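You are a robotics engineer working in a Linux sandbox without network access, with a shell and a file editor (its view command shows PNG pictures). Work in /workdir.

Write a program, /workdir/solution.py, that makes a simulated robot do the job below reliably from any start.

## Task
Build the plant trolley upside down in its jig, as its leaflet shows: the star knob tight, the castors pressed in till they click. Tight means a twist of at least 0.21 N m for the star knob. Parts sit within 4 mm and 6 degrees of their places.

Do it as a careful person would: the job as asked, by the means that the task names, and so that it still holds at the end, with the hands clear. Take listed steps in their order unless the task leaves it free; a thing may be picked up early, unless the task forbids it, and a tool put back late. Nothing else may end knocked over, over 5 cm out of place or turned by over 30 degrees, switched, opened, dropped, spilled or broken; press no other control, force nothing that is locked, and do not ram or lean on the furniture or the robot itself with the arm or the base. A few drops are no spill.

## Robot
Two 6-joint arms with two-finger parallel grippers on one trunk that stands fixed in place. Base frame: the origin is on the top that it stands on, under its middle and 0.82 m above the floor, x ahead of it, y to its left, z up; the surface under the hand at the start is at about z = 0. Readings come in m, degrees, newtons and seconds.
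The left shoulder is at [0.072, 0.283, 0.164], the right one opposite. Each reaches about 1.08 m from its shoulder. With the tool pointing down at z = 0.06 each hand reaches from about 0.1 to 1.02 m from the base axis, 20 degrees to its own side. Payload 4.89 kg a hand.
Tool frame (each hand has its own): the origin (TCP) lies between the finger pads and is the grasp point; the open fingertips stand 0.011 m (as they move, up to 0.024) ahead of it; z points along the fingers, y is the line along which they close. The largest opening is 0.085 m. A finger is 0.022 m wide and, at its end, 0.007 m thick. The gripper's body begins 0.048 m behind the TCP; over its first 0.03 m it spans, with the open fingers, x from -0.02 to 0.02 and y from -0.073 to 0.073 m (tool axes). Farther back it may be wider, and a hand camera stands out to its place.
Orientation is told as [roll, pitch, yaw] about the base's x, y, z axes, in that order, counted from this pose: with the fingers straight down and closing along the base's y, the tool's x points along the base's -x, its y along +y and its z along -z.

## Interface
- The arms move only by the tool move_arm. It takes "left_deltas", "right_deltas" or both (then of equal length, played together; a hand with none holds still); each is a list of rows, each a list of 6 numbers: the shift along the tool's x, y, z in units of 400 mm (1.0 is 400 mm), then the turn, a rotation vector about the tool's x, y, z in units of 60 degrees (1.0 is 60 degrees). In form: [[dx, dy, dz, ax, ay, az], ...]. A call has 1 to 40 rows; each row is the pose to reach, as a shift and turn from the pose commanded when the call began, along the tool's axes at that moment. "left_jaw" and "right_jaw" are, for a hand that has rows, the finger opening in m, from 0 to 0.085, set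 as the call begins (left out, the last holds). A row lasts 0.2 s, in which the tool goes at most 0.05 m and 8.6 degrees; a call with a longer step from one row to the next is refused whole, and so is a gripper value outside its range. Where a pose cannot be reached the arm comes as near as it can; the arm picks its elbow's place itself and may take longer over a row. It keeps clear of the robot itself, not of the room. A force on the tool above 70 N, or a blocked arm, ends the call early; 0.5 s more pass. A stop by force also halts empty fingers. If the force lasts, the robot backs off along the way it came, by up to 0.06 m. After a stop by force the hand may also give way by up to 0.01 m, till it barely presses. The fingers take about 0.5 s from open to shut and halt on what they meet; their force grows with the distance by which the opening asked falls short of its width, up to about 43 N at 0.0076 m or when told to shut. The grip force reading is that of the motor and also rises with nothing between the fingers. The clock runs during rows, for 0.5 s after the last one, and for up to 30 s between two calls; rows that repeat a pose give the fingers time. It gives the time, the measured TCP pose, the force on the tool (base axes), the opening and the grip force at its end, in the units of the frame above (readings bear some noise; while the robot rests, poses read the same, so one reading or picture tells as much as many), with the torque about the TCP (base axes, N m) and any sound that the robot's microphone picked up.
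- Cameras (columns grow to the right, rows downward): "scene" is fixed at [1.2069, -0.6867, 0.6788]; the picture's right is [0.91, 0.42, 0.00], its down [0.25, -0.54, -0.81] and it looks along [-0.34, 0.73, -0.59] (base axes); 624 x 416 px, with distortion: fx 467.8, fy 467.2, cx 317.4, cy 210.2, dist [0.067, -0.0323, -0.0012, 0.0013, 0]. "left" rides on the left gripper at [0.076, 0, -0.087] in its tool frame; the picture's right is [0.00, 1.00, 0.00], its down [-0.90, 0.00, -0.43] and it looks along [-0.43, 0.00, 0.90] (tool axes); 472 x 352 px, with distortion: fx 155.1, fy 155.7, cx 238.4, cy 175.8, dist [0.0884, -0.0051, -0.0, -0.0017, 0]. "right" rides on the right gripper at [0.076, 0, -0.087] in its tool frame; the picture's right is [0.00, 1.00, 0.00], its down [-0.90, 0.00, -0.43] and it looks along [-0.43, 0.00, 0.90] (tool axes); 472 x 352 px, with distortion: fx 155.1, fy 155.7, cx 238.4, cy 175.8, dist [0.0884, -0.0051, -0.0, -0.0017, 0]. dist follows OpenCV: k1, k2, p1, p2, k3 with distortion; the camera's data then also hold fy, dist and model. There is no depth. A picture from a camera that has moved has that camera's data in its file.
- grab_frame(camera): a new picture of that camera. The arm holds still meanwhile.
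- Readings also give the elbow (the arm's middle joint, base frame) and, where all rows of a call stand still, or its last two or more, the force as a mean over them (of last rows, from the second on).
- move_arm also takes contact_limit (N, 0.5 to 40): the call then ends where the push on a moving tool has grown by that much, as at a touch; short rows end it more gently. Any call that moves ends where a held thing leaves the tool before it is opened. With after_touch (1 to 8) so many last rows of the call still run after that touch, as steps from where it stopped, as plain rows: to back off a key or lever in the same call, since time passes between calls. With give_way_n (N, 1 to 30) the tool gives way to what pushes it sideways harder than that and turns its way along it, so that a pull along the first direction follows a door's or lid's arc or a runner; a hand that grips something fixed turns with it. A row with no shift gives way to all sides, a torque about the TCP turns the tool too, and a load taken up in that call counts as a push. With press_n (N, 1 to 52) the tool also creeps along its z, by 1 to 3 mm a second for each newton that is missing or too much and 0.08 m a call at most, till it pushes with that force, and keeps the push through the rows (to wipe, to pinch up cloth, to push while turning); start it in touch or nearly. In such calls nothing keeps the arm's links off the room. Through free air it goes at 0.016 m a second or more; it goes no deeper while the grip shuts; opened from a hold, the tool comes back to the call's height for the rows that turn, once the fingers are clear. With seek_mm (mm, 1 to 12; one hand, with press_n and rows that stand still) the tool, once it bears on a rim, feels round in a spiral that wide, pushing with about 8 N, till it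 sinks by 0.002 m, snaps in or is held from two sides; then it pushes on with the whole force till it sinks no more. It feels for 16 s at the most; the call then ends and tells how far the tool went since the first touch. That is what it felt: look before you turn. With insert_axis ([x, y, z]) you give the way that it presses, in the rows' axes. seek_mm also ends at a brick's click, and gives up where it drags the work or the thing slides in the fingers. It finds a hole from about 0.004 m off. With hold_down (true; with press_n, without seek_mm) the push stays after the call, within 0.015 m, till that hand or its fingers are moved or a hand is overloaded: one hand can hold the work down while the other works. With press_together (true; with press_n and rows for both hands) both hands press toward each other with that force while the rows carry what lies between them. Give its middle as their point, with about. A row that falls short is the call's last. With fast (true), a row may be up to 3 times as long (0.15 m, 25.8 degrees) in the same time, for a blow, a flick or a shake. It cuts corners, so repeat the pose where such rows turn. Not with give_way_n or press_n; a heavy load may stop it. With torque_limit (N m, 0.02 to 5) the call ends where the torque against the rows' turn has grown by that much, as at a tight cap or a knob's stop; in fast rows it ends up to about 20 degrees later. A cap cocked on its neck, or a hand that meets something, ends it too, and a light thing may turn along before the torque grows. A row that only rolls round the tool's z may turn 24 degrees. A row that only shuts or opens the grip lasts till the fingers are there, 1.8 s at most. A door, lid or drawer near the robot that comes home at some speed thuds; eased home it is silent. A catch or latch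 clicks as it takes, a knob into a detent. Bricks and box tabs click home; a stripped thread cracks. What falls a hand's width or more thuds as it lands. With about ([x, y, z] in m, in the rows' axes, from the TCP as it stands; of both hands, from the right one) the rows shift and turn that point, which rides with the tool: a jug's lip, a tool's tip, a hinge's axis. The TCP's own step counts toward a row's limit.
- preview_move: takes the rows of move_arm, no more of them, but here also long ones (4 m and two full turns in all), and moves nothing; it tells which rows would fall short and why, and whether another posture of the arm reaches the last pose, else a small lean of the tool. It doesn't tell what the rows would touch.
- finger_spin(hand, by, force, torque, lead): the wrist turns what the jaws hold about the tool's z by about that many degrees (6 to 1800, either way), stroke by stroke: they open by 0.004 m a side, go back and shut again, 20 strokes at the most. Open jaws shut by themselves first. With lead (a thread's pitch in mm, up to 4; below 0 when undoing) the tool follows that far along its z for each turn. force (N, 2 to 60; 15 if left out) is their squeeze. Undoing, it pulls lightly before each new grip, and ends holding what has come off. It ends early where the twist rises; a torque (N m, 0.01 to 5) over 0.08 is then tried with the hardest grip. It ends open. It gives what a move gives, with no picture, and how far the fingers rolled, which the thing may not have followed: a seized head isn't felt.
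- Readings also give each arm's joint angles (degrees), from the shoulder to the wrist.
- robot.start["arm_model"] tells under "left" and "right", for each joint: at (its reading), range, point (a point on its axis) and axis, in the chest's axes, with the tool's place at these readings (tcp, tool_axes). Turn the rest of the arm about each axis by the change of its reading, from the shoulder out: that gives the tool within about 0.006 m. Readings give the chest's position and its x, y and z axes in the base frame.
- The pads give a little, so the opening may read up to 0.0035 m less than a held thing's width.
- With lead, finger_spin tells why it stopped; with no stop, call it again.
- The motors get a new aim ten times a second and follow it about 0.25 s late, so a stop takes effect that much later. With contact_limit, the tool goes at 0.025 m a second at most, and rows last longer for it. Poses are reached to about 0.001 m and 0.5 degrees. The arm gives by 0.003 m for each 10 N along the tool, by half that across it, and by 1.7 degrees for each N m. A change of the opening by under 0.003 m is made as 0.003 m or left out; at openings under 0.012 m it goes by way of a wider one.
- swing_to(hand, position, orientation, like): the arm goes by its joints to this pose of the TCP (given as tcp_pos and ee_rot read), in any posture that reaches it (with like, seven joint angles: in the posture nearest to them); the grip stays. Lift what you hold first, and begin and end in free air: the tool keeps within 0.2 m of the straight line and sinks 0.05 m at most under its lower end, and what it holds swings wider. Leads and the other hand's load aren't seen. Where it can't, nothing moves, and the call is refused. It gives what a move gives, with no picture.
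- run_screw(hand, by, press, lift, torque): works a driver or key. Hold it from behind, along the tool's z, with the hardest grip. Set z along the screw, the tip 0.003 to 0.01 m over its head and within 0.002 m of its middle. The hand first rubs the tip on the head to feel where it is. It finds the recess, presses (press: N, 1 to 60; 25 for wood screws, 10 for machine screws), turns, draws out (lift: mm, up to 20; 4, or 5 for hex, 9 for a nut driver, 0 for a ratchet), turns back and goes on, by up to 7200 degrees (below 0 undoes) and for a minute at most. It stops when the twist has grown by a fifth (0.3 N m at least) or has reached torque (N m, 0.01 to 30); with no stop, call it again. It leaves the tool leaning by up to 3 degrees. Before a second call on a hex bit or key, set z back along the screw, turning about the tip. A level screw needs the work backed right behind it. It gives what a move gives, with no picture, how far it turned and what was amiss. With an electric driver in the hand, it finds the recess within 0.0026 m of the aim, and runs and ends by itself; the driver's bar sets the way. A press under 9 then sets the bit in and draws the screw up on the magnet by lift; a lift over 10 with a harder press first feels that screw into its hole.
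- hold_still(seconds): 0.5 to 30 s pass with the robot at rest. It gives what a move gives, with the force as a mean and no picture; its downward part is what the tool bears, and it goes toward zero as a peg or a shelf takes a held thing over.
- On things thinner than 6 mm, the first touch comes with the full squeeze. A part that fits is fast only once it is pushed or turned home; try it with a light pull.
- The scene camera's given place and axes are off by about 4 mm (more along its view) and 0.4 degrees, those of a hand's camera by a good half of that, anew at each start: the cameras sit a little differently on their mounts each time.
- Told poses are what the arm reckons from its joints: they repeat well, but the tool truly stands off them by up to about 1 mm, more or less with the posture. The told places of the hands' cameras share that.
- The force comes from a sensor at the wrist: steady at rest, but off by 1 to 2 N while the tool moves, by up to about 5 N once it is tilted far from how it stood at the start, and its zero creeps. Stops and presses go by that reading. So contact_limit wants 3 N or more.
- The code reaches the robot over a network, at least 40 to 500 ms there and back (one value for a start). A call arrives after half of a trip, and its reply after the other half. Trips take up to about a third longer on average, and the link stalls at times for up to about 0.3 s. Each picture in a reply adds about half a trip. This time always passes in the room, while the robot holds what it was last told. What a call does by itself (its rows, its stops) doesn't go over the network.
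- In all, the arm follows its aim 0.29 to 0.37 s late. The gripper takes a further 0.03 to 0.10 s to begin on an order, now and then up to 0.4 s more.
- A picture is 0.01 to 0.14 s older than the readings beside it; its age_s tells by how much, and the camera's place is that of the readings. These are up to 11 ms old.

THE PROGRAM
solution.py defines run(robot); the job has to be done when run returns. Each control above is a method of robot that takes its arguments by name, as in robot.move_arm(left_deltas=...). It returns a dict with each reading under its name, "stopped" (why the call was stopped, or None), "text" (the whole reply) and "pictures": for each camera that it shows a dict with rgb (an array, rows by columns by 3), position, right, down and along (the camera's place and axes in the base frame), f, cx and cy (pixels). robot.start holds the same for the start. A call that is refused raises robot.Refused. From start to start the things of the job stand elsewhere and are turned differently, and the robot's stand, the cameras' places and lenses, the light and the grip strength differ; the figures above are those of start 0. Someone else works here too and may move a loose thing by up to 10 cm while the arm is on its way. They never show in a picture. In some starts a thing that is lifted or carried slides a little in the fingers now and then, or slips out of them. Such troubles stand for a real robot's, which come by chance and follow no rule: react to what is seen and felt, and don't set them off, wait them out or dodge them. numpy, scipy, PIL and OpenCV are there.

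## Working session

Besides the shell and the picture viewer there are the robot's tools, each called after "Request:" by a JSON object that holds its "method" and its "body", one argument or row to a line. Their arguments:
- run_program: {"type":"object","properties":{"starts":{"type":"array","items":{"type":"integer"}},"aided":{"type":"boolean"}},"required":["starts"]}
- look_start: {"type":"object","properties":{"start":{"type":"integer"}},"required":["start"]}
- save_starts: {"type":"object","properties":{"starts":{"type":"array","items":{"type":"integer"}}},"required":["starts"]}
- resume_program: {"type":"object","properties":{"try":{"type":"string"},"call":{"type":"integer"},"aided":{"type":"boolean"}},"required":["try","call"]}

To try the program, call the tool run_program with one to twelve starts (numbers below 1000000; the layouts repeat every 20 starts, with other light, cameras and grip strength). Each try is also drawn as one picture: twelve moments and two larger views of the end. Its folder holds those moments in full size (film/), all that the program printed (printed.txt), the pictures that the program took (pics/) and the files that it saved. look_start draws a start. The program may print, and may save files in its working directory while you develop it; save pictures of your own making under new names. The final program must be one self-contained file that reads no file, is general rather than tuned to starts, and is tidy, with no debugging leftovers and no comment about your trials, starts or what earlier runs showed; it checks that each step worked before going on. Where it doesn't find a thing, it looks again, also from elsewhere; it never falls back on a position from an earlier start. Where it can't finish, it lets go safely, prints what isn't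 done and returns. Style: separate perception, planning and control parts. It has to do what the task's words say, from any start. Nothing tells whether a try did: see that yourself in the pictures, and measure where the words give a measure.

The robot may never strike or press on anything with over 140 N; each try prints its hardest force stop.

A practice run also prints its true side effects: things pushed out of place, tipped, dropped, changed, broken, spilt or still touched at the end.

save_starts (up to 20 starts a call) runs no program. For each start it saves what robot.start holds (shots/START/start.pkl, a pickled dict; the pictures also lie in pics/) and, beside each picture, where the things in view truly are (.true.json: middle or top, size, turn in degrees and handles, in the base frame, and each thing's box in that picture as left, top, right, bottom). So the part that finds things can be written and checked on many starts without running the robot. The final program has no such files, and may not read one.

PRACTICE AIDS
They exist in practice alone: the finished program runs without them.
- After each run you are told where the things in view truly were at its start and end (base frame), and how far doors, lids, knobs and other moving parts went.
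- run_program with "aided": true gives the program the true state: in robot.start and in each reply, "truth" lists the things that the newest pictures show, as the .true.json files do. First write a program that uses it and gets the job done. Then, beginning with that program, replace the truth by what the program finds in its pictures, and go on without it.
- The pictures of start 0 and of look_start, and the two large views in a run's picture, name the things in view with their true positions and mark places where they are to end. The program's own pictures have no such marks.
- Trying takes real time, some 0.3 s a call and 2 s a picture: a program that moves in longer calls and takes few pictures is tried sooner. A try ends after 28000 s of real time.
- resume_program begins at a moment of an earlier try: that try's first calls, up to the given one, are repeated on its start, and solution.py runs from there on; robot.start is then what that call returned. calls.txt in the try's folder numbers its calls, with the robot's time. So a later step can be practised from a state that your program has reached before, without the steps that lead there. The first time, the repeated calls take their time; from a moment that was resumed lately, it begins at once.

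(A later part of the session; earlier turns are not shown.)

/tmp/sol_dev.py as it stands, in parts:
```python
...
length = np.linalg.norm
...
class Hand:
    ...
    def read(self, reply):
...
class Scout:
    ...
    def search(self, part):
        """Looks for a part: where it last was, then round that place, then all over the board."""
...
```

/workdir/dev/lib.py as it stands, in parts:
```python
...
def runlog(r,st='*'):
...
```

```bash
cd /workdir; sed -i 's/\]$/,(27,139),(27,140),(27,141),(27,143),(27,144),(27,145),(27,146)]/' dev/runs.txt; sed -n '/plan star knob/,/plan end guard/p' runs/027_start145/log.txt | cut -c1-250; sed -n '105,142p' runs/027_start145/trace.txt | cut -c1-330
```

```text
[96 236] == plan star knob left [759.4 199.7  33. ] yaw 0 tilt 0 cost 0.3 plain lean 0 -> seat [855.   88.2  60. ] yaw 60 tilt 0 0s
[99 244] sight star knob True 1.00 moved [0.4 0.1 0. ] -0.0 true-est [ 0.2 -0.9  0.5] dyaw 0 dtilt -0
[104 252] gripped 0.60 shift [ 0.5 -1.9  0. ] true-est [ 0.9 -1.2  0.5] dyaw 0 dtilt -0
[104 252] gripped w 0.0328
[107 255] held star knob  nom 0.62 best 0.62 shift [-0.  -0.1 -0. ] turn [-0.  0. -0.] true-est [ 1.  -1.  -0.2] dyaw 0 dtilt -0
[107 255] sight studded beam True 0.91 moved [-0.   2.4  0. ] -0.0 true-est [ 0.  -1.6 -0. ] dyaw 0 dtilt -0
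[111 276]    ! move_arm ['the left tool went since the first touch: [-0.0009, 0.0001, 0.0003]']
[112 341]    ! finger_spin ['fingers rolled: 950.0']
[113 408]    ! finger_spin ['fingers rolled: 720.0', 'stopped: the grip shut on nothing']
[117 415] sight star knob True 1.00 moved [ 0.1 -1.3  0. ] -18.3 true-est [ 0.7 -0.2  1.5] dyaw 0 dtilt 0
[117 415] setback: the star knob does not seem to sit right
[117 415] study star knob [854.3  90.2  49.5]
[124 429] tumbled star knob at [856.7  90.   45.6] -> [855.2  89.7  60. ] yaw -30 tilt 0 match 0.89 true-est [-0.8 -0.8  1.5] dyaw 0 dtilt -0
[124 429] searched star knob True [855.2  89.7  60. ] yaw -30 tilt 0 true-est [-0.8 -0.8  1.5] dyaw 0 dtilt -0 [([0.855, 0.09, 0.051], -156.0, 0)]
[124 429] == plan star knob left [855.2  89.7  60. ] yaw -30 tilt 0 cost 0.3 plain lean 0 -> seat [855.   90.6  60. ] yaw 120 tilt 0 0s
[127 442] sight star knob True 1.00 moved [0.4 0.1 0. ] -0.4 true-est [-1.2 -0.9  1.5] dyaw 0 dtilt -0
[132 449] gripped 0.00 shift [0. 0. 0.] true-est [ 0.5 -0.4  1.5] dyaw 0 dtilt -0
[132 449] gripped w 0.0328
[133 487]    ! finger_spin ['fingers rolled: 484.0', 'stopped: the twist at the wrist rose to the torque asked for']
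[136 490]    ! move_arm ['left hand out of reach, approached as far as the arm can: row 2 (row 2: joint 3 at its end (1 is at the shoulder); short by 0.004 m and 0.0 degrees)', 'the left forearm leant on something, up to 30 N']
[137 490] sight star knob True 0.99 moved [-0.3 -0.7  0. ] 1.5 true-est [-0.9 -1.1 -0.5] dyaw 0 dtilt -0
[137 490] == plan end guard right [ 819.7 -207.3   30. ] yaw 180 tilt 0 cost 16.3 plain lean 0 -> stop [751.5 -11.7  30. ] yaw -120 tilt 0 6s
105 253.1 move_arm {'left_deltas': 3} [0.7584, 0.2004, 0.09] [0.0, 0.1, -107.8] F [-1.0, -1.4, -1.4] T [0.21, -0.14, 0.0] w 0.0328 j7 -100.9 
106 255.0 move_arm {'left_deltas': 5} [0.8349, 0.0534, 0.1411] [0.2, 0.1, -119.4] F [-0.1, -0.1, -1.2] T [0.02, 0.0, 0.0] w 0.0328 j7 -103.1 
107 grab_frame {'camera': 'left'}
108 256.6 move_arm {'left_deltas': 4} [0.8547, 0.0906, 0.0909] [0.2, 0.1, -119.4] F [-1.3, -0.4, -0.8] T [0.06, -0.19, 0.01] w 0.0328 j7 -105.8 
109 257.4 move_arm {'left_deltas': 1} [0.8545, 0.0909, 0.084] [0.2, 0.1, -119.6] F [-0.6, -0.8, -1.1] T [0.11, -0.07, 0.01] w 0.0328 j7 -106.1 
110 259.1 move_arm {'left_deltas': 6, 'contact_limit': 5.0} [0.8545, 0.0906, 0.0778] [-0.1, 0.2, -119.9] F [0.5, -1.8, 0.7] T [0.24, 0.01, -0.01] w 0.0328 j7 -106.3 
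111 276.3 move_arm {'left_deltas': 2, 'press_n': 8, 'seek_mm': 3} [0.8537, 0.0908, 0.0778] [1.8, -0.2, -118.4] F [8.1, -2.2, 7.2] T [0.03, -0.3, -0.02] w 0.0328 j7 -105.0 ['the left tool went since the first touch: [-0.0009, 0.0001, 0.0003]']
112 341.4 finger_spin {'hand': 'left', 'by': 1800, 'force': 20, 'torque': 0.32, 'lead': 1.0} [0.8546, 0.0901, 0.0804] [1.0, 0.4, -168.8] F [-1.2, -0.8, -0.9] T [0.11, -0.17, 0.01] w 0.0485 j7 -155.5 ['fingers rolled: 950.0', 'strokes: 6']
113 408.3 finger_spin {'hand': 'left', 'by': 1800, 'force': 20, 'torque': 0.32, 'lead': 1.0} [0.8544, 0.0907, 0.0855] [-0.8, -0.5, 11.5] F [-0.9, 0.0, -0.8] T [0.03, -0.1, 0.02] w 0.0 j7 24.9 ['fingers rolled: 720.0', 'strokes: 5', 'stopped: the grip shut on nothing']
114 409.7 move_arm {'left_deltas': 2, 'left_jaw': 0.047} [0.8543, 0.0909, 0.0849] [-0.8, -0.5, 11.5] F [-1.1, -0.9, -0.5] T [0.14, -0.15, 0.02] w 0.0476 j7 24.9 
115 410.6 move_arm {'left_deltas': 1} [0.8538, 0.0913, 0.1005] [-0.8, -0.5, 11.5] F [-1.1, -0.6, -1.3] T [0.09, -0.15, 0.01] w 0.0476 j7 24.9 
116 414.6 move_arm {'left_deltas': 17} [0.8348, 0.0555, 0.1413] [-0.2, 0.0, -119.6] F [-0.8, -0.4, -1.6] T [0.07, -0.11, 0.01] w 0.0476 j7 -103.4 
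117 grab_frame {'camera': 'left'}
118 419.6 move_arm {'left_deltas': 20, 'left_jaw': 0.085} [0.8527, 0.0666, 0.1292] [0.2, 0.2, 39.1] F [-0.7, -0.3, -0.7] T [0.04, -0.09, 0.01] w 0.0852 j7 54.2 
119 422.0 move_arm {'left_deltas': 9} [0.8608, 0.0713, 0.1242] [0.2, -0.2, 110.0] F [-1.1, -0.7, -0.8] T [0.1, -0.15, 0.01] w 0.0852 j7 124.7 
120 grab_frame {'camera': 'left'}
121 425.5 move_arm {'left_deltas': 14, 'left_jaw': 0.085} [0.8344, 0.0909, 0.1242] [0.0, -0.2, 0.0] F [-0.5, -1.0, -1.0] T [0.17, -0.06, 0.01] w 0.0852 j7 13.9 
122 grab_frame {'camera': 'left'}
123 429.1 move_arm {'left_deltas': 14, 'left_jaw': 0.085} [0.8614, 0.1091, 0.1244] [-0.2, -0.2, -110.2] F [-1.6, -0.7, -1.0] T [0.09, -0.23, 0.02] w 0.0852 j7 -98.0 
124 grab_frame {'camera': 'left'}
125 439.6 move_arm {'left_deltas': 20, 'left_jaw': 0.047} [0.8452, 0.1204, 0.1361] [0.2, -0.1, 44.6] F [-0.7, -0.7, -1.2] T [0.12, -0.11, 0.0] w 0.0473 j7 56.4 
126 442.0 move_arm {'left_deltas': 9} [0.8376, 0.1253, 0.1412] [-0.2, -0.2, 114.3] F [-0.2, -0.4, -1.8] T [0.09, -0.01, 0.01] w 0.0473 j7 125.8 
127 grab_frame {'camera': 'left'}
128 443.7 move_arm {'left_deltas': 4} [0.8545, 0.0887, 0.0934] [-0.1, 0.0, 113.7] F [-0.8, -1.3, -0.8] T [0.19, -0.09, 0.0] w 0.0473 j7 127.4 
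129 446.1 move_arm {'left_deltas': 9, 'contact_limit': 5.0} [0.8545, 0.0893, 0.0718] [-0.1, 0.0, 113.7] F [-1.4, -0.6, -1.3] T [0.1, -0.2, 0.01] w 0.0473 j7 127.4 
130 447.6 move_arm {'left_deltas': 2, 'left_jaw': 0.031} [0.8549, 0.0896, 0.072] [-0.2, 0.0, 113.7] F [0.0, -1.0, -1.2] T [0.16, -0.09, 0.01] w 0.0328 j7 127.4 
131 448.8 move_arm {'left_deltas': 2, 'left_jaw': 0.0} [0.8549, 0.0896, 0.0721] [-0.2, 0.0, 113.7] F [-0.7, -1.3, -1.2] T [0.2, -0.1, 0.0] w 0.0328 j7 127.4 
132 grab_frame {'camera': 'left'}
133 486.6 finger_spin {'hand': 'left', 'by': 1800, 'force': 20, 'torque': 0.32, 'lead': 1.0} [0.8549, 0.0893, 0.0707] [0.1, -0.3, -28.4] F [-1.3, 0.1, -1.5] T [0.0, -0.17, 0.0] w 0.0485 j7 -14.7 ['fingers rolled: 484.0', 'strokes: 5', 'stopped: the twist at the wrist rose to the torque asked for']
134 487.6 move_arm {'left_deltas': 2, 'left_jaw': 0.047} [0.8549, 0.0893, 0.0707] [0.1, -0.3, -28.4] F [-1.4, 0.1, -2.1] T [-0.02, -0.18, 0.0] w 0.0485 j7 -14.7 
135 488.7 move_arm {'left_deltas': 2} [0.855, 0.0893, 0.0933] [0.1, -0.3, -28.4] F [-0.5, -1.3, -1.4] T [0.2, -0.06, 0.0] w 0.0485 j7 -14.7 
136 489.8 move_arm {'left_deltas': 2} [0.8888, 0.0729, 0.1449] [0.0, -0.7, -30.3] F [-0.7, 0.0, -1.1] T [0.01, -0.1, -0.01] w 0.0485 j7 -16.2 ['left hand out of reach, approached as far as the arm can: row 2 (row 2: joint 3 at its end (1 is at the shoulder); short by 0.004 m and 0.0 degrees)', 'the left forearm leant on somethin
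137 grab_frame {'camera': 'left'}
138 500.0 move_arm {'left_deltas': 11} [0.7584, 0.4799, 0.1985] [0.1, 0.1, -0.1] F [-0.5, -0.8, -1.2] T [0.13, -0.06, 0.0] w 0.0485 j7 -16.0 ['the left forearm leant on something, up to 30 N']
139 501.6 move_arm {'right_deltas': 5, 'right_jaw': 0.065} [0.8575, -0.2064, 0.1096] [-0.1, 0.1, 0.4] F [0.2, 0.5, 0.4] T [-0.07, -0.01, -0.01] w 0.0656 j7 5.3 
140 grab_frame {'camera': 'right'}
141 503.2 move_arm {'right_deltas': 4} [0.8176, -0.2074, 0.0615] [0.0, -0.1, -0.1] F [0.1, 0.0, 0.7] T [0.0, 0.01, -0.01] w 0.0653 j7 6.0 
142 505.6 move_arm {'right_deltas': 9, 'contact_limit': 5.0} [0.8169, -0.2071, 0.0387] [0.0, 0.0, -0.1] F [0.2, 0.5, 0.9] T [-0.07, 0.01, 0.0] w 0.0653 j7 6.0 
```

```bash
cd /workdir && for f in runs/02[1-7]_*/trace.txt; do echo -n "$(echo $f | cut -c6-17) "; grep -B1 finger_spin $f | python3 -c "
import sys,re
out=[]
for l in sys.stdin:
    m=re.search(r'\} \[([^\]]*)\] \[([^\]]*)\] F \[([^\]]*)\]',l)
    if not m: continue
    p=[float(x) for x in m.group(1).split(',')]; r=[float(x) for x in m.group(2).split(',')]; F=[float(x) for x in m.group(3).split(',')]
    k=re.search(r'rolled: ([\d.]+)',l)
    out.append(('%s:'%k.group(1)[:-2] if k else 'S:')+'z%.1f'%(p[2]*1e3)+('' if k else ' F%s rot%s'%(F,r[:2])))
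print(' | '.join(out))
"; done; sed -n '112,113p' runs/027_start145/trace.txt; grep -n "finger_spin" runs/027_start145/calls.txt
```

```text
021_start121 S:z77.6 F[-5.6, 0.7, 10.0] rot[0.0, 0.3] | 940:z75.1 | 900:z74.4 | 304:z73.9
021_start122 S:z77.4 F[-1.1, 0.6, 0.7] rot[-0.3, -0.1] | 950:z76.6 | 900:z75.9 | 307:z76.0
021_start123 S:z77.3 F[-1.2, 0.8, 1.2] rot[-0.3, 0.0] | 950:z76.2 | 900:z75.0 | 308:z74.6
021_start124 S:z77.7 F[-0.7, 0.2, 0.8] rot[0.3, -0.1] | 1130:z76.8 | 900:z76.0 | 128:z76.2
021_start125 S:z77.8 F[-1.0, -0.7, 1.7] rot[0.2, 0.2] | 950:z76.0 | 900:z74.2 | 306:z74.1
021_start126 S:z77.7 F[-1.5, 1.0, 0.8] rot[-0.4, -0.1] | 940:z76.9 | 900:z76.8 | 303:z77.1
022_start127 S:z77.2 F[-0.7, 0.3, 0.9] rot[-0.1, 0.6] | 950:z77.2 | 900:z75.9 | 293:z75.6
022_start128 S:z77.4 F[-2.9, 0.7, 1.4] rot[-0.6, -0.6] | 940:z77.5 | 900:z77.5 | 313:z77.7
022_start129 S:z77.9 F[2.5, 0.5, 1.2] rot[-1.0, 0.1] | 1130:z79.3 | 900:z77.1 | 126:z77.1
022_start130 S:z77.4 F[-3.0, -4.3, 6.5] rot[0.0, 0.7] | 950:z76.7 | 900:z76.8 | 302:z76.6
022_start131 S:z78.6 F[0.7, 1.1, 1.1] rot[0.2, 0.9] | 960:z77.9 | 900:z77.8 | 303:z77.4
022_start132 S:z78.0 F[9.3, -6.3, 5.5] rot[1.2, 0.2] | 950:z77.3 | 900:z76.4 | 305:z76.5
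023_start133 S:z77.5 F[-1.1, -0.1, 0.9] rot[0.2, 0.2] | 1130:z76.0 | 900:z75.4 | 126:z75.6
023_start134 S:z77.8 F[2.1, -0.7, 1.2] rot[-0.6, -0.6] | 1140:z76.4 | 900:z75.9 | 107:z75.9
023_start135 S:z77.7 F[-1.4, 0.9, 0.8] rot[-0.3, 0.3] | 960:z76.3 | 900:z74.7 | 306:z75.4
023_start136 S:z77.5 F[-1.7, 1.2, 0.2] rot[0.0, 0.0] | 1130:z76.2 | 900:z75.6 | 128:z75.5
023_start137 S:z77.5 F[-1.4, 0.3, 2.3] rot[-0.5, 0.2] | 950:z76.2 | 900:z75.8 | 305:z76.3
023_start138 S:z78.0 F[-0.1, 0.8, 0.0] rot[-0.4, -0.1] | 950:z76.0 | 900:z74.5 | 301:z74.9
027_start139 S:z77.5 F[-1.9, 0.5, 1.2] rot[-0.4, 0.1] | 950:z76.2 | 900:z76.2 | 304:z76.1
027_start140 S:z77.4 F[-3.1, -0.3, 2.3] rot[-0.5, -0.2] | 960:z76.2 | 900:z74.9 | 304:z74.4
027_start141 S:z76.9 F[-2.0, 1.1, 0.9] rot[-0.3, -0.1] | 950:z76.5 | 900:z75.7 | 303:z76.6
027_start143 S:z77.2 F[-0.3, 1.7, 0.8] rot[-0.2, 0.1] | 950:z75.3 | 900:z74.1 | 306:z73.1
027_start144 S:z77.1 F[-1.0, 0.4, 0.9] rot[0.2, -0.1] | 1140:z74.1 | 900:z72.7 | 126:z73.7
027_start145 S:z77.8 F[8.1, -2.2, 7.2] rot[1.8, -0.2] | 950:z80.4 | 720:z85.5 | 484:z70.7
027_start146 S:z77.3 F[-1.2, 1.3, 1.7] rot[-0.5, -0.1] | 950:z76.5 | 900:z74.9 | 304:z75.1
112 341.4 finger_spin {'hand': 'left', 'by': 1800, 'force': 20, 'torque': 0.32, 'lead': 1.0} [0.8546, 0.0901, 0.0804] [1.0, 0.4, -168.8] F [-1.2, -0.8, -0.9] T [0.11, -0.17, 0.01] w 0.0485 j7 -155.5 ['fingers rolled: 950.0', 'strokes: 6']
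113 408.3 finger_spin {'hand': 'left', 'by': 1800, 'force': 20, 'torque': 0.32, 'lead': 1.0} [0.8544, 0.0907, 0.0855] [-0.8, -0.5, 11.5] F [-0.9, 0.0, -0.8] T [0.03, -0.1, 0.02] w 0.0 j7 24.9 ['fingers rolled: 720.0', 'strokes: 5', 'stopped: the grip shut on nothing']
112:112 341.4 s finger_spin
113:113 408.3 s finger_spin
133:133 486.6 s finger_spin
```

```bash
cd /workdir/dev && cat > u5.py <<'E'
from lib import *
import re
for r,s in eval(sys.argv[1]):
    L=runlog(r,s); tr=open(glob.glob('/workdir/runs/%03d_start%d'%(r,s))[0]+'/trace.txt').read().split('\n')
    prev={}; out=[]; lastn=0
    for e in L:
        row={}
        for t in e['truth']:
            c=np.array(t['centre']); d=c[:2]-(0.855,0.09)
            if t['name']=='end guard' and 0.027<c[2]<0.033 and 0.11<length(d)<0.135 and np.abs(d).min()<0.008:
                row['FN'[int(d[0]<0)] if abs(d[0])>abs(d[1]) else 'LR'[int(d[1]<0)]]=int(round(np.abs(d).max()*1e3-120))
        if row and e['tag'] in('finish','put'):
            seeks=[(l.split()[0],round(float(l.split()[1])-float([x for x in tr[:i] if 'grab' not in x][-1].split()[1]))) for i,l in enumerate(tr) if 'seek_mm' in l and lastn<int(l.split()[0])<e['n']]
            ch={k:v for k,v in row.items() if prev.get(k)!=v}
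            if ch or seeks: out.append('%d%s%s%s'%(e['n'],e['tag'][0],' seek%s'%[b for a,b in seeks] if seeks else '',' '+' '.join('%s%d'%kv for kv in ch.items())))
            prev.update(row); lastn=e['n']
    print(r,s,' | '.join(out[:12]))
E
python3 u5.py "[(23,134),(23,135),(23,136),(23,137),(27,139),(27,140),(27,141),(27,143),(27,144),(27,145),(27,146)]"
```

```text
23 134 129f seek[8] F0 | 165f L0 | 185f seek[18] N0 L-1 F2 | 204f seek[4] R0 | 224f seek[5] R3 L-2 F0 | 241f R5 | 258f N-1 | 279f seek[17, 6] R0 L-1 | 309p seek[17, 17, 8] R1 L-2 | 319f seek[8]  | 345f F1 | 371f F0
23 135 132f seek[18, 8, 6, 5] F-2 | 169f L-2 | 188f N1 | 222f seek[18] R4 L-1 | 297f seek[17, 12] R1 L-2 | 322f seek[10] R2 L-3 | 351f R1 L-2 F-1 | 376f R2 L-3 | 400f N0
23 136 153f seek[6] F-1 | 189f L-1 | 209f seek[4] N-1 F4 | 228f seek[5] R-1 N0 F3 | 259p R4 L0 | 268f R5 F-1 | 305f seek[5]  | 340f seek[10] R1 | 357p L-1 | 365f seek[5]  | 389p seek[8, 6, 5] R0 L0 | 451f N-1 F1
23 137 131f seek[5] F-1 | 168f L-1 | 188f N0 | 229f R-1 | 265f L0 | 282f N1 | 299f R0 | 349f R1 L-1 | 397p seek[8]  | 411f R0 | 437f R1
27 139 132f seek[4, 9] F0 | 169f L-1 | 190f seek[18] N1 L-2 | 209f R0 | 228f N2 L-1 F-1 | 245f L-2 | 262f N1 | 279f R-1 L-1 | 306f N0 L0 F0 | 329f R0 L-1 F1 | 355f seek[6] F-1
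27 140 273f seek[4, 6] F0 | 310f L-2 F2 | 331f seek[17] N-1 L-1 F6 | 350f R-1 F5 | 390f F0 | 410f seek[8] N0 F-1 | 427f N-1 L0 | 444f N0 | 461f N-1 | 487f L-1 F0 | 509f L1 | 534f seek[6] N0
27 141 155f seek[6] F-1 | 201f L-1 | 221f N-1 | 240f R0 | 421p N0
27 143 287f seek[4, 6] F-1 | 324f L-1 | 345f seek[4] N-1 | 355p N0 | 365f seek[6] R0 L0 F0 | 384f F-1 | 453f N-1 | 497f F0 | 520f L-1 | 546f seek[7] N1 F-1 | 572f R1 N0
27 144 131f seek[7, 5] F-1 | 168f L0 | 188f N0 | 207f R-1 | 302f N-1 F0 | 324f R1 L-1 | 377p R0
27 145 174f seek[4, 17] F0 | 233f L-1 | 255f seek[18] N0 L-2 | 274f R1 | 328f N1 | 360p N0 | 396f seek[6] N1 | 443f N0
27 146 132f seek[6] F-1 | 169f L-1 | 190f seek[4] N-1 F4 | 210f seek[4] R0 N0 | 250f F-1 | 269f N-1 | 286f R-1 L0 | 321f seek[4]  | 348f F0 | 396f L1 F1
```

```bash
cd /workdir && grep -n "castor slipped" runs/027_start141/log.txt; sed -n '/castor slipped/,$p' runs/027_start141/log.txt | cut -c1-220 | head -90
```

```text
126:[347 838] setback: the castor slipped out
147:[395 1009] setback: the castor slipped out
182:[472 1162] setback: the castor slipped out
[347 838] setback: the castor slipped out
[352 845] study castor [880.6 358.5  25.1]
[359 862] tumbled castor at [877.6 361.5  25.1] -> [867.5 356.4  29.3] yaw -42 tilt 41 match 0.37 true-est [-15.9  -0.7   2. ] dyaw 84 dtilt -37
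[359 862] study castor [790.5 367.4  25.1]
[366 888] tumbled castor at [799.5 379.4  37.1] -> [805.3 342.6  33.5] yaw 51 tilt 89 match 0.83 true-est [-0.5 -0.1 -2.7] dyaw -2 dtilt 1
[366 888] searched castor True [805.3 342.6  33.5] yaw 51 tilt 89 true-est [-0.5 -0.1 -2.7] dyaw -2 dtilt 1 [([0.803, 0.361, 0.031], 49.0, 90)]
[366 888] == plan castor left [805.3 342.6  33.5] yaw 51 tilt 89 cost 23.7 pinch 40 lean 1 -> stop [762.9 224.6  31. ] yaw 180 tilt 90 15s
[368 919] sight castor True 0.86 moved [-1.5 -0.2  0. ] -0.9 true-est [ 0.7  0.  -2.7] dyaw -1 dtilt 1
[373 927]    ! move_arm ['stopped in row 2 (left hand): the held thing left the tool; the commanded pose is now the measured one']
[375 929] setback: the fingers missed the castor
[376 930] study castor [802.3 361.   33.7]
[382 942] tumbled castor at [796.5 394.4  25.1] -> [802.9 360.9  32. ] yaw 49 tilt 91 match 0.81 true-est [ 0.3  0.5 -0.5] dyaw 0 dtilt -1
[382 942] searched castor True [802.9 360.9  32. ] yaw 49 tilt 91 true-est [ 0.3  0.5 -0.5] dyaw 0 dtilt -1 [([0.802, 0.38, 0.031], 49.0, 90)]
[382 942] == plan castor left [802.9 360.9  32. ] yaw 49 tilt 91 cost 24.9 pinch 40 lean 1 -> stop [763.1  24.6  31. ] yaw 180 tilt 90 15s
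[385 973] sight castor True 0.80 moved [0.8 0.4 0. ] 1.5 true-est [-0.1  0.1 -0.5] dyaw -1 dtilt -1
[390 980] gripped 0.73 shift [0.1 0.3 0. ] true-est [ 0.2  0.2 -0.5] dyaw -1 dtilt -1
[390 980] gripped w 0.0396
[394 990] held castor SLID nom 0.56 best 0.85 shift [-4.6 -0.   7. ] turn [ 8.5  0.  -8.5] true-est [0.8 0.7 0.8] dyaw -2 dtilt -1
[394 990] setback: the castor slid in the fingers
[394 990] == target 0 ('stop', '[731.7 216.3  31. ] yaw -60 tilt 90')
[395 1009]    ! move_arm ['stopped in row 9 (left hand): the held thing left the tool; the commanded pose is now the measured one']
[395 1009] setback: the castor slipped out
[401 1021] study castor [709.9  10.4  25.1]
[408 1036] tumbled castor at [709.9  13.4  25.1] -> [683.8  12.5  23.9] yaw 2 tilt 44 match 0.68 true-est [ 0.6 -0.7 -0.2] dyaw -1 dtilt 2
[408 1036] searched castor True [683.8  12.5  23.9] yaw 2 tilt 44 true-est [ 0.6 -0.7 -0.2] dyaw -1 dtilt 2 [([0.703, 0.012, 0.024], 1.0, 46)]
[408 1036] == plan castor left [683.8  12.5  23.9] yaw 2 tilt 44 cost 6.5 plain lean 17 -> seat [853.6 206.1  45. ] yaw 91 tilt 0 0s
[412 1057] sight castor True 0.61 moved [0.6 0.6 0. ] -1.4 true-est [ 0.  -0.9 -0.2] dyaw 0 dtilt 2
[417 1064] gripped 0.59 shift [-0.5 -0.   0.2] true-est [ 0.5 -0.9 -0.1] dyaw 0 dtilt 2
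[417 1064] gripped w 0.0384
[421 1072] held castor  nom 0.69 best 0.69 shift [ 0.  -0.6  0. ] turn [ 0. -0.  0.] true-est [ 0.9  0.1 -0.4] dyaw -0 dtilt 3
[421 1072] sight socket True 1.00 moved [ 0.1 -0.4  0. ] -0.0 true-est [ 0.2  0.3 -0. ] dyaw 0 dtilt -0
[424 1077] lowered 2.4
[427 1080]    ! move_arm ['heard: snap']
[427 1080] press True F [ 0.  -0.8 12.6] sank 2.3
[432 1085] sight castor True 0.87 moved [1.6 0.3 0. ] -0.1 true-est [-0.3 -0.3  0.8] dyaw -0 dtilt -0
[432 1085] == plan castor left [839.7 341.2  35.5] yaw 89 tilt 2 cost 1.3 plain lean 2 -> seat [739.3  88.6  45. ] yaw -179 tilt 0 0s
[435 1093] sight castor False 0.37 moved [0. 0. 0.] 0.0 true-est [11.2 -4.9  0.8] dyaw -47 dtilt 2
[435 1093] setback: the castor is not where it was
[435 1093] study castor [839.8 354.9  48.2]
[441 1102] tumbled castor at [856.6 346.5  49.1] -> [841.3 341.2  34. ] yaw 43 tilt 0 match 0.83 true-est [-0.  -0.2  1.8] dyaw -1 dtilt 4
[441 1102] searched castor True [841.3 341.2  34. ] yaw 43 tilt 0 true-est [-0.  -0.2  1.8] dyaw -1 dtilt 4 [([0.851, 0.35, 0.049], 42.0, 4)]
[441 1102] == plan castor left [841.3 341.2  34. ] yaw 43 tilt 0 cost 2.5 plain lean 0 -> seat [739.3  88.6  45. ] yaw -179 tilt 0 0s
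[443 1116] sight castor True 0.77 moved [ 0.1 -0.2  0. ] 0.2 true-est [-0.1 -0.1  1.8] dyaw -1 dtilt 4
[448 1124] gripped 0.56 shift [-0.5  0.4 -0.1] true-est [-0.   0.5  1.8] dyaw -0 dtilt 4
[448 1124] gripped w 0.038
[452 1132] held castor  nom 0.62 best 0.62 shift [ 0.  -0.1 -0. ] turn [-0.  0.  0.] true-est [-0.1 -1.   1.9] dyaw -1 dtilt 4
[452 1132] sight socket True 1.00 moved [-1.2  0.7  0. ] -0.0 true-est [-0.1 -0.3 -0. ] dyaw 0 dtilt -0
[455 1138] lowered 0.4
[458 1141]    ! move_arm ['heard: snap']
[458 1141] press True F [-2.6  1.3 17.6] sank 1.8
[463 1146] sight castor True 0.85 moved [ 1.1 -0.   0. ] 0.4 true-est [ 0.1 -0.1  0.8] dyaw -1 dtilt -0
[463 1146] == plan castor left [755.  339.7  35.5] yaw 91 tilt 2 cost 3.0 plain lean 14 -> seat [856.5 -25.9  45. ] yaw 91 tilt 0 0s
[465 1150] sight castor True 0.67 moved [-1.8  1.3  0. ] 8.6 true-est [ 1.  -0.6  0.8] dyaw 5 dtilt 1
[470 1158] gripped 0.84 shift [ 0.7 -1.2  0.2] true-est [-0.3  0.   0.9] dyaw 2 dtilt 1
[470 1158] gripped w 0.0388
[472 1162]    ! move_arm ['stopped in row 10 (left hand): the held thing left the tool; the commanded pose is now the measured one']
[472 1162] setback: the castor slipped out
[477 1170] study castor [715.6 277.4  25.1]
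[484 1185] tumbled castor at [715.6 280.4  25.1] -> [693.3 282.2  19. ] yaw -115 tilt 87 match 0.70 true-est [-0.4 -0.2  1.1] dyaw 40 dtilt 7
[484 1185] searched castor True [693.3 282.2  19. ] yaw -115 tilt 87 true-est [-0.4 -0.2  1.1] dyaw 40 dtilt 7 [([0.705, 0.279, 0.034], -75.0, 94)]
[484 1185] == plan castor left [693.3 282.2  19. ] yaw -115 tilt 87 cost 15.6 pinch 38 lean 28 -> stop [749.9  13.6  25.9] yaw 90 tilt 52 18s
[486 1218] sight castor True 0.54 moved [-2.  -0.9  0. ] 1.6 true-est [1.5 0.4 1.1] dyaw 38 dtilt 7
[491 1226] gripped 0.60 shift [-2.5  0.5 -1.3] true-est [-1.3 -1.   1. ] dyaw 42 dtilt 7
[491 1226] gripped w 0.038
[495 1234] held castor  nom 0.69 best 0.69 shift [0.  0.4 0. ] turn [ 0. -0. -0.] true-est [-0.7 -0.  -2.4] dyaw -0 dtilt 6
[499 1240] study castor [749.8  11.1  45.7]
[506 1256] tumbled castor at [754.9 -19.6  25.1] -> [749.4   7.8  29.7] yaw -81 tilt 114 match 0.74 true-est [ 0.9 -0.5 -0.5] dyaw -3 dtilt 4
[506 1256] searched castor True [749.4   7.8  29.7] yaw -81 tilt 114 true-est [ 0.9 -0.5 -0.5] dyaw -3 dtilt 4 [([0.752, -0.01, 0.036], -84.0, 118)]
[506 1256] == plan castor right [749.4   7.8  29.7] yaw -81 tilt 114 cost 16.7 pinch 38 lean 9 -> stop [ 775.1 -286.4   25.9] yaw 90 tilt 52 16s
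[509 1291] sight castor True 0.45 moved [ 0.5 -0.2  0. ] -1.2 true-est [ 0.7 -0.3 -0.5] dyaw -2 dtilt 4
[514 1299] gripped 0.62 shift [-1.3  0.4  0.3] true-est [ 1.2 -1.6  0.6] dyaw -0 dtilt 5
[514 1299] gripped w 0.038
[517 1303] held castor  nom 0.47 best 0.63 shift [0. 0. 0.] turn [ 0. -0. -0.] true-est [ 0.4 -0.4  1.1] dyaw -0 dtilt 5
[521 1313] study castor [ 775.5 -288.8   42.8]
[527 1324] tumbled castor at [ 779.1 -304.6   25.1] -> [ 776.2 -277.1   22.9] yaw -80 tilt 96 match 0.65 true-est [-0.  -0.5 -0.8] dyaw -5 dtilt -6
[527 1324] searched castor True [ 776.2 -277.1   22.9] yaw -80 tilt 96 true-est [-0.  -0.5 -0.8] dyaw -5 dtilt -6 [([0.776, -0.292, 0.034], -85.0, 90)]
[527 1324] == plan castor right [ 776.2 -277.1   22.9] yaw -80 tilt 96 cost 14.7 pinch 38 lean 6 -> stop [ 775.1 -286.4   25.9] yaw 90 tilt 52 17s
[530 1354] sight castor True 0.45 moved [-1.2  0.2  0. ] -0.0 true-est [ 1.2 -0.7 -0.8] dyaw -5 dtilt -6
[535 1362] gripped 0.53 shift [-0.1 -0.2 -0. ] true-est [-0.  -0.9 -0.8] dyaw 65 dtilt -6
[535 1362] gripped w 0.038
[538 1366] held castor  nom 0.46 best 0.68 shift [-0. -0.  0.] turn [ 0. -0. -0.] true-est [-0.3 -1.  -0.7] dyaw -0 dtilt -6
[542 1376] study castor [ 775.3 -289.2   47.4]
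[548 1386] tumbled castor at [ 854.1 -277.5   37.1] -> [ 856.9 -311.3   52.2] yaw -178 tilt 98 match 0.00 true-est [ -79.7 -126.7  -24.3] dyaw -107 dtilt -47
[554 1406] study castor [ 791.2 -418.6   25.1]
[561 1421] tumbled castor at [ 785.2 -418.6   25.1] -> [ 779.7 -447.2   16.1] yaw 77 tilt 52 match 0.79 true-est [ 0.6 -0.7 -0.8] dyaw -2 dtilt -1
[561 1421] searched castor True [ 779.7 -447.2   16.1] yaw 77 tilt 52 true-est [ 0.6 -0.7 -0.8] dyaw -2 dtilt -1 [([0.785, -0.43, 0.013], 75.0, 51)]
[561 1421] == plan castor right [ 779.7 -447.2   16.1] yaw 77 tilt 52 cost 6.2 plain lean 40 -> seat [856.5 -25.9  45. ] yaw 91 tilt 0 0s
[564 1436] sight castor True 0.61 moved [0.4 0.4 0. ] 1.8 true-est [ 0.7 -1.3 -0.8] dyaw -4 dtilt -1
[569 1444] gripped 0.64 shift [1.1 0.7 1. ] true-est [ 0.7  0.1 -0.7] dyaw -3 dtilt -1
[569 1444] gripped w 0.0384
```

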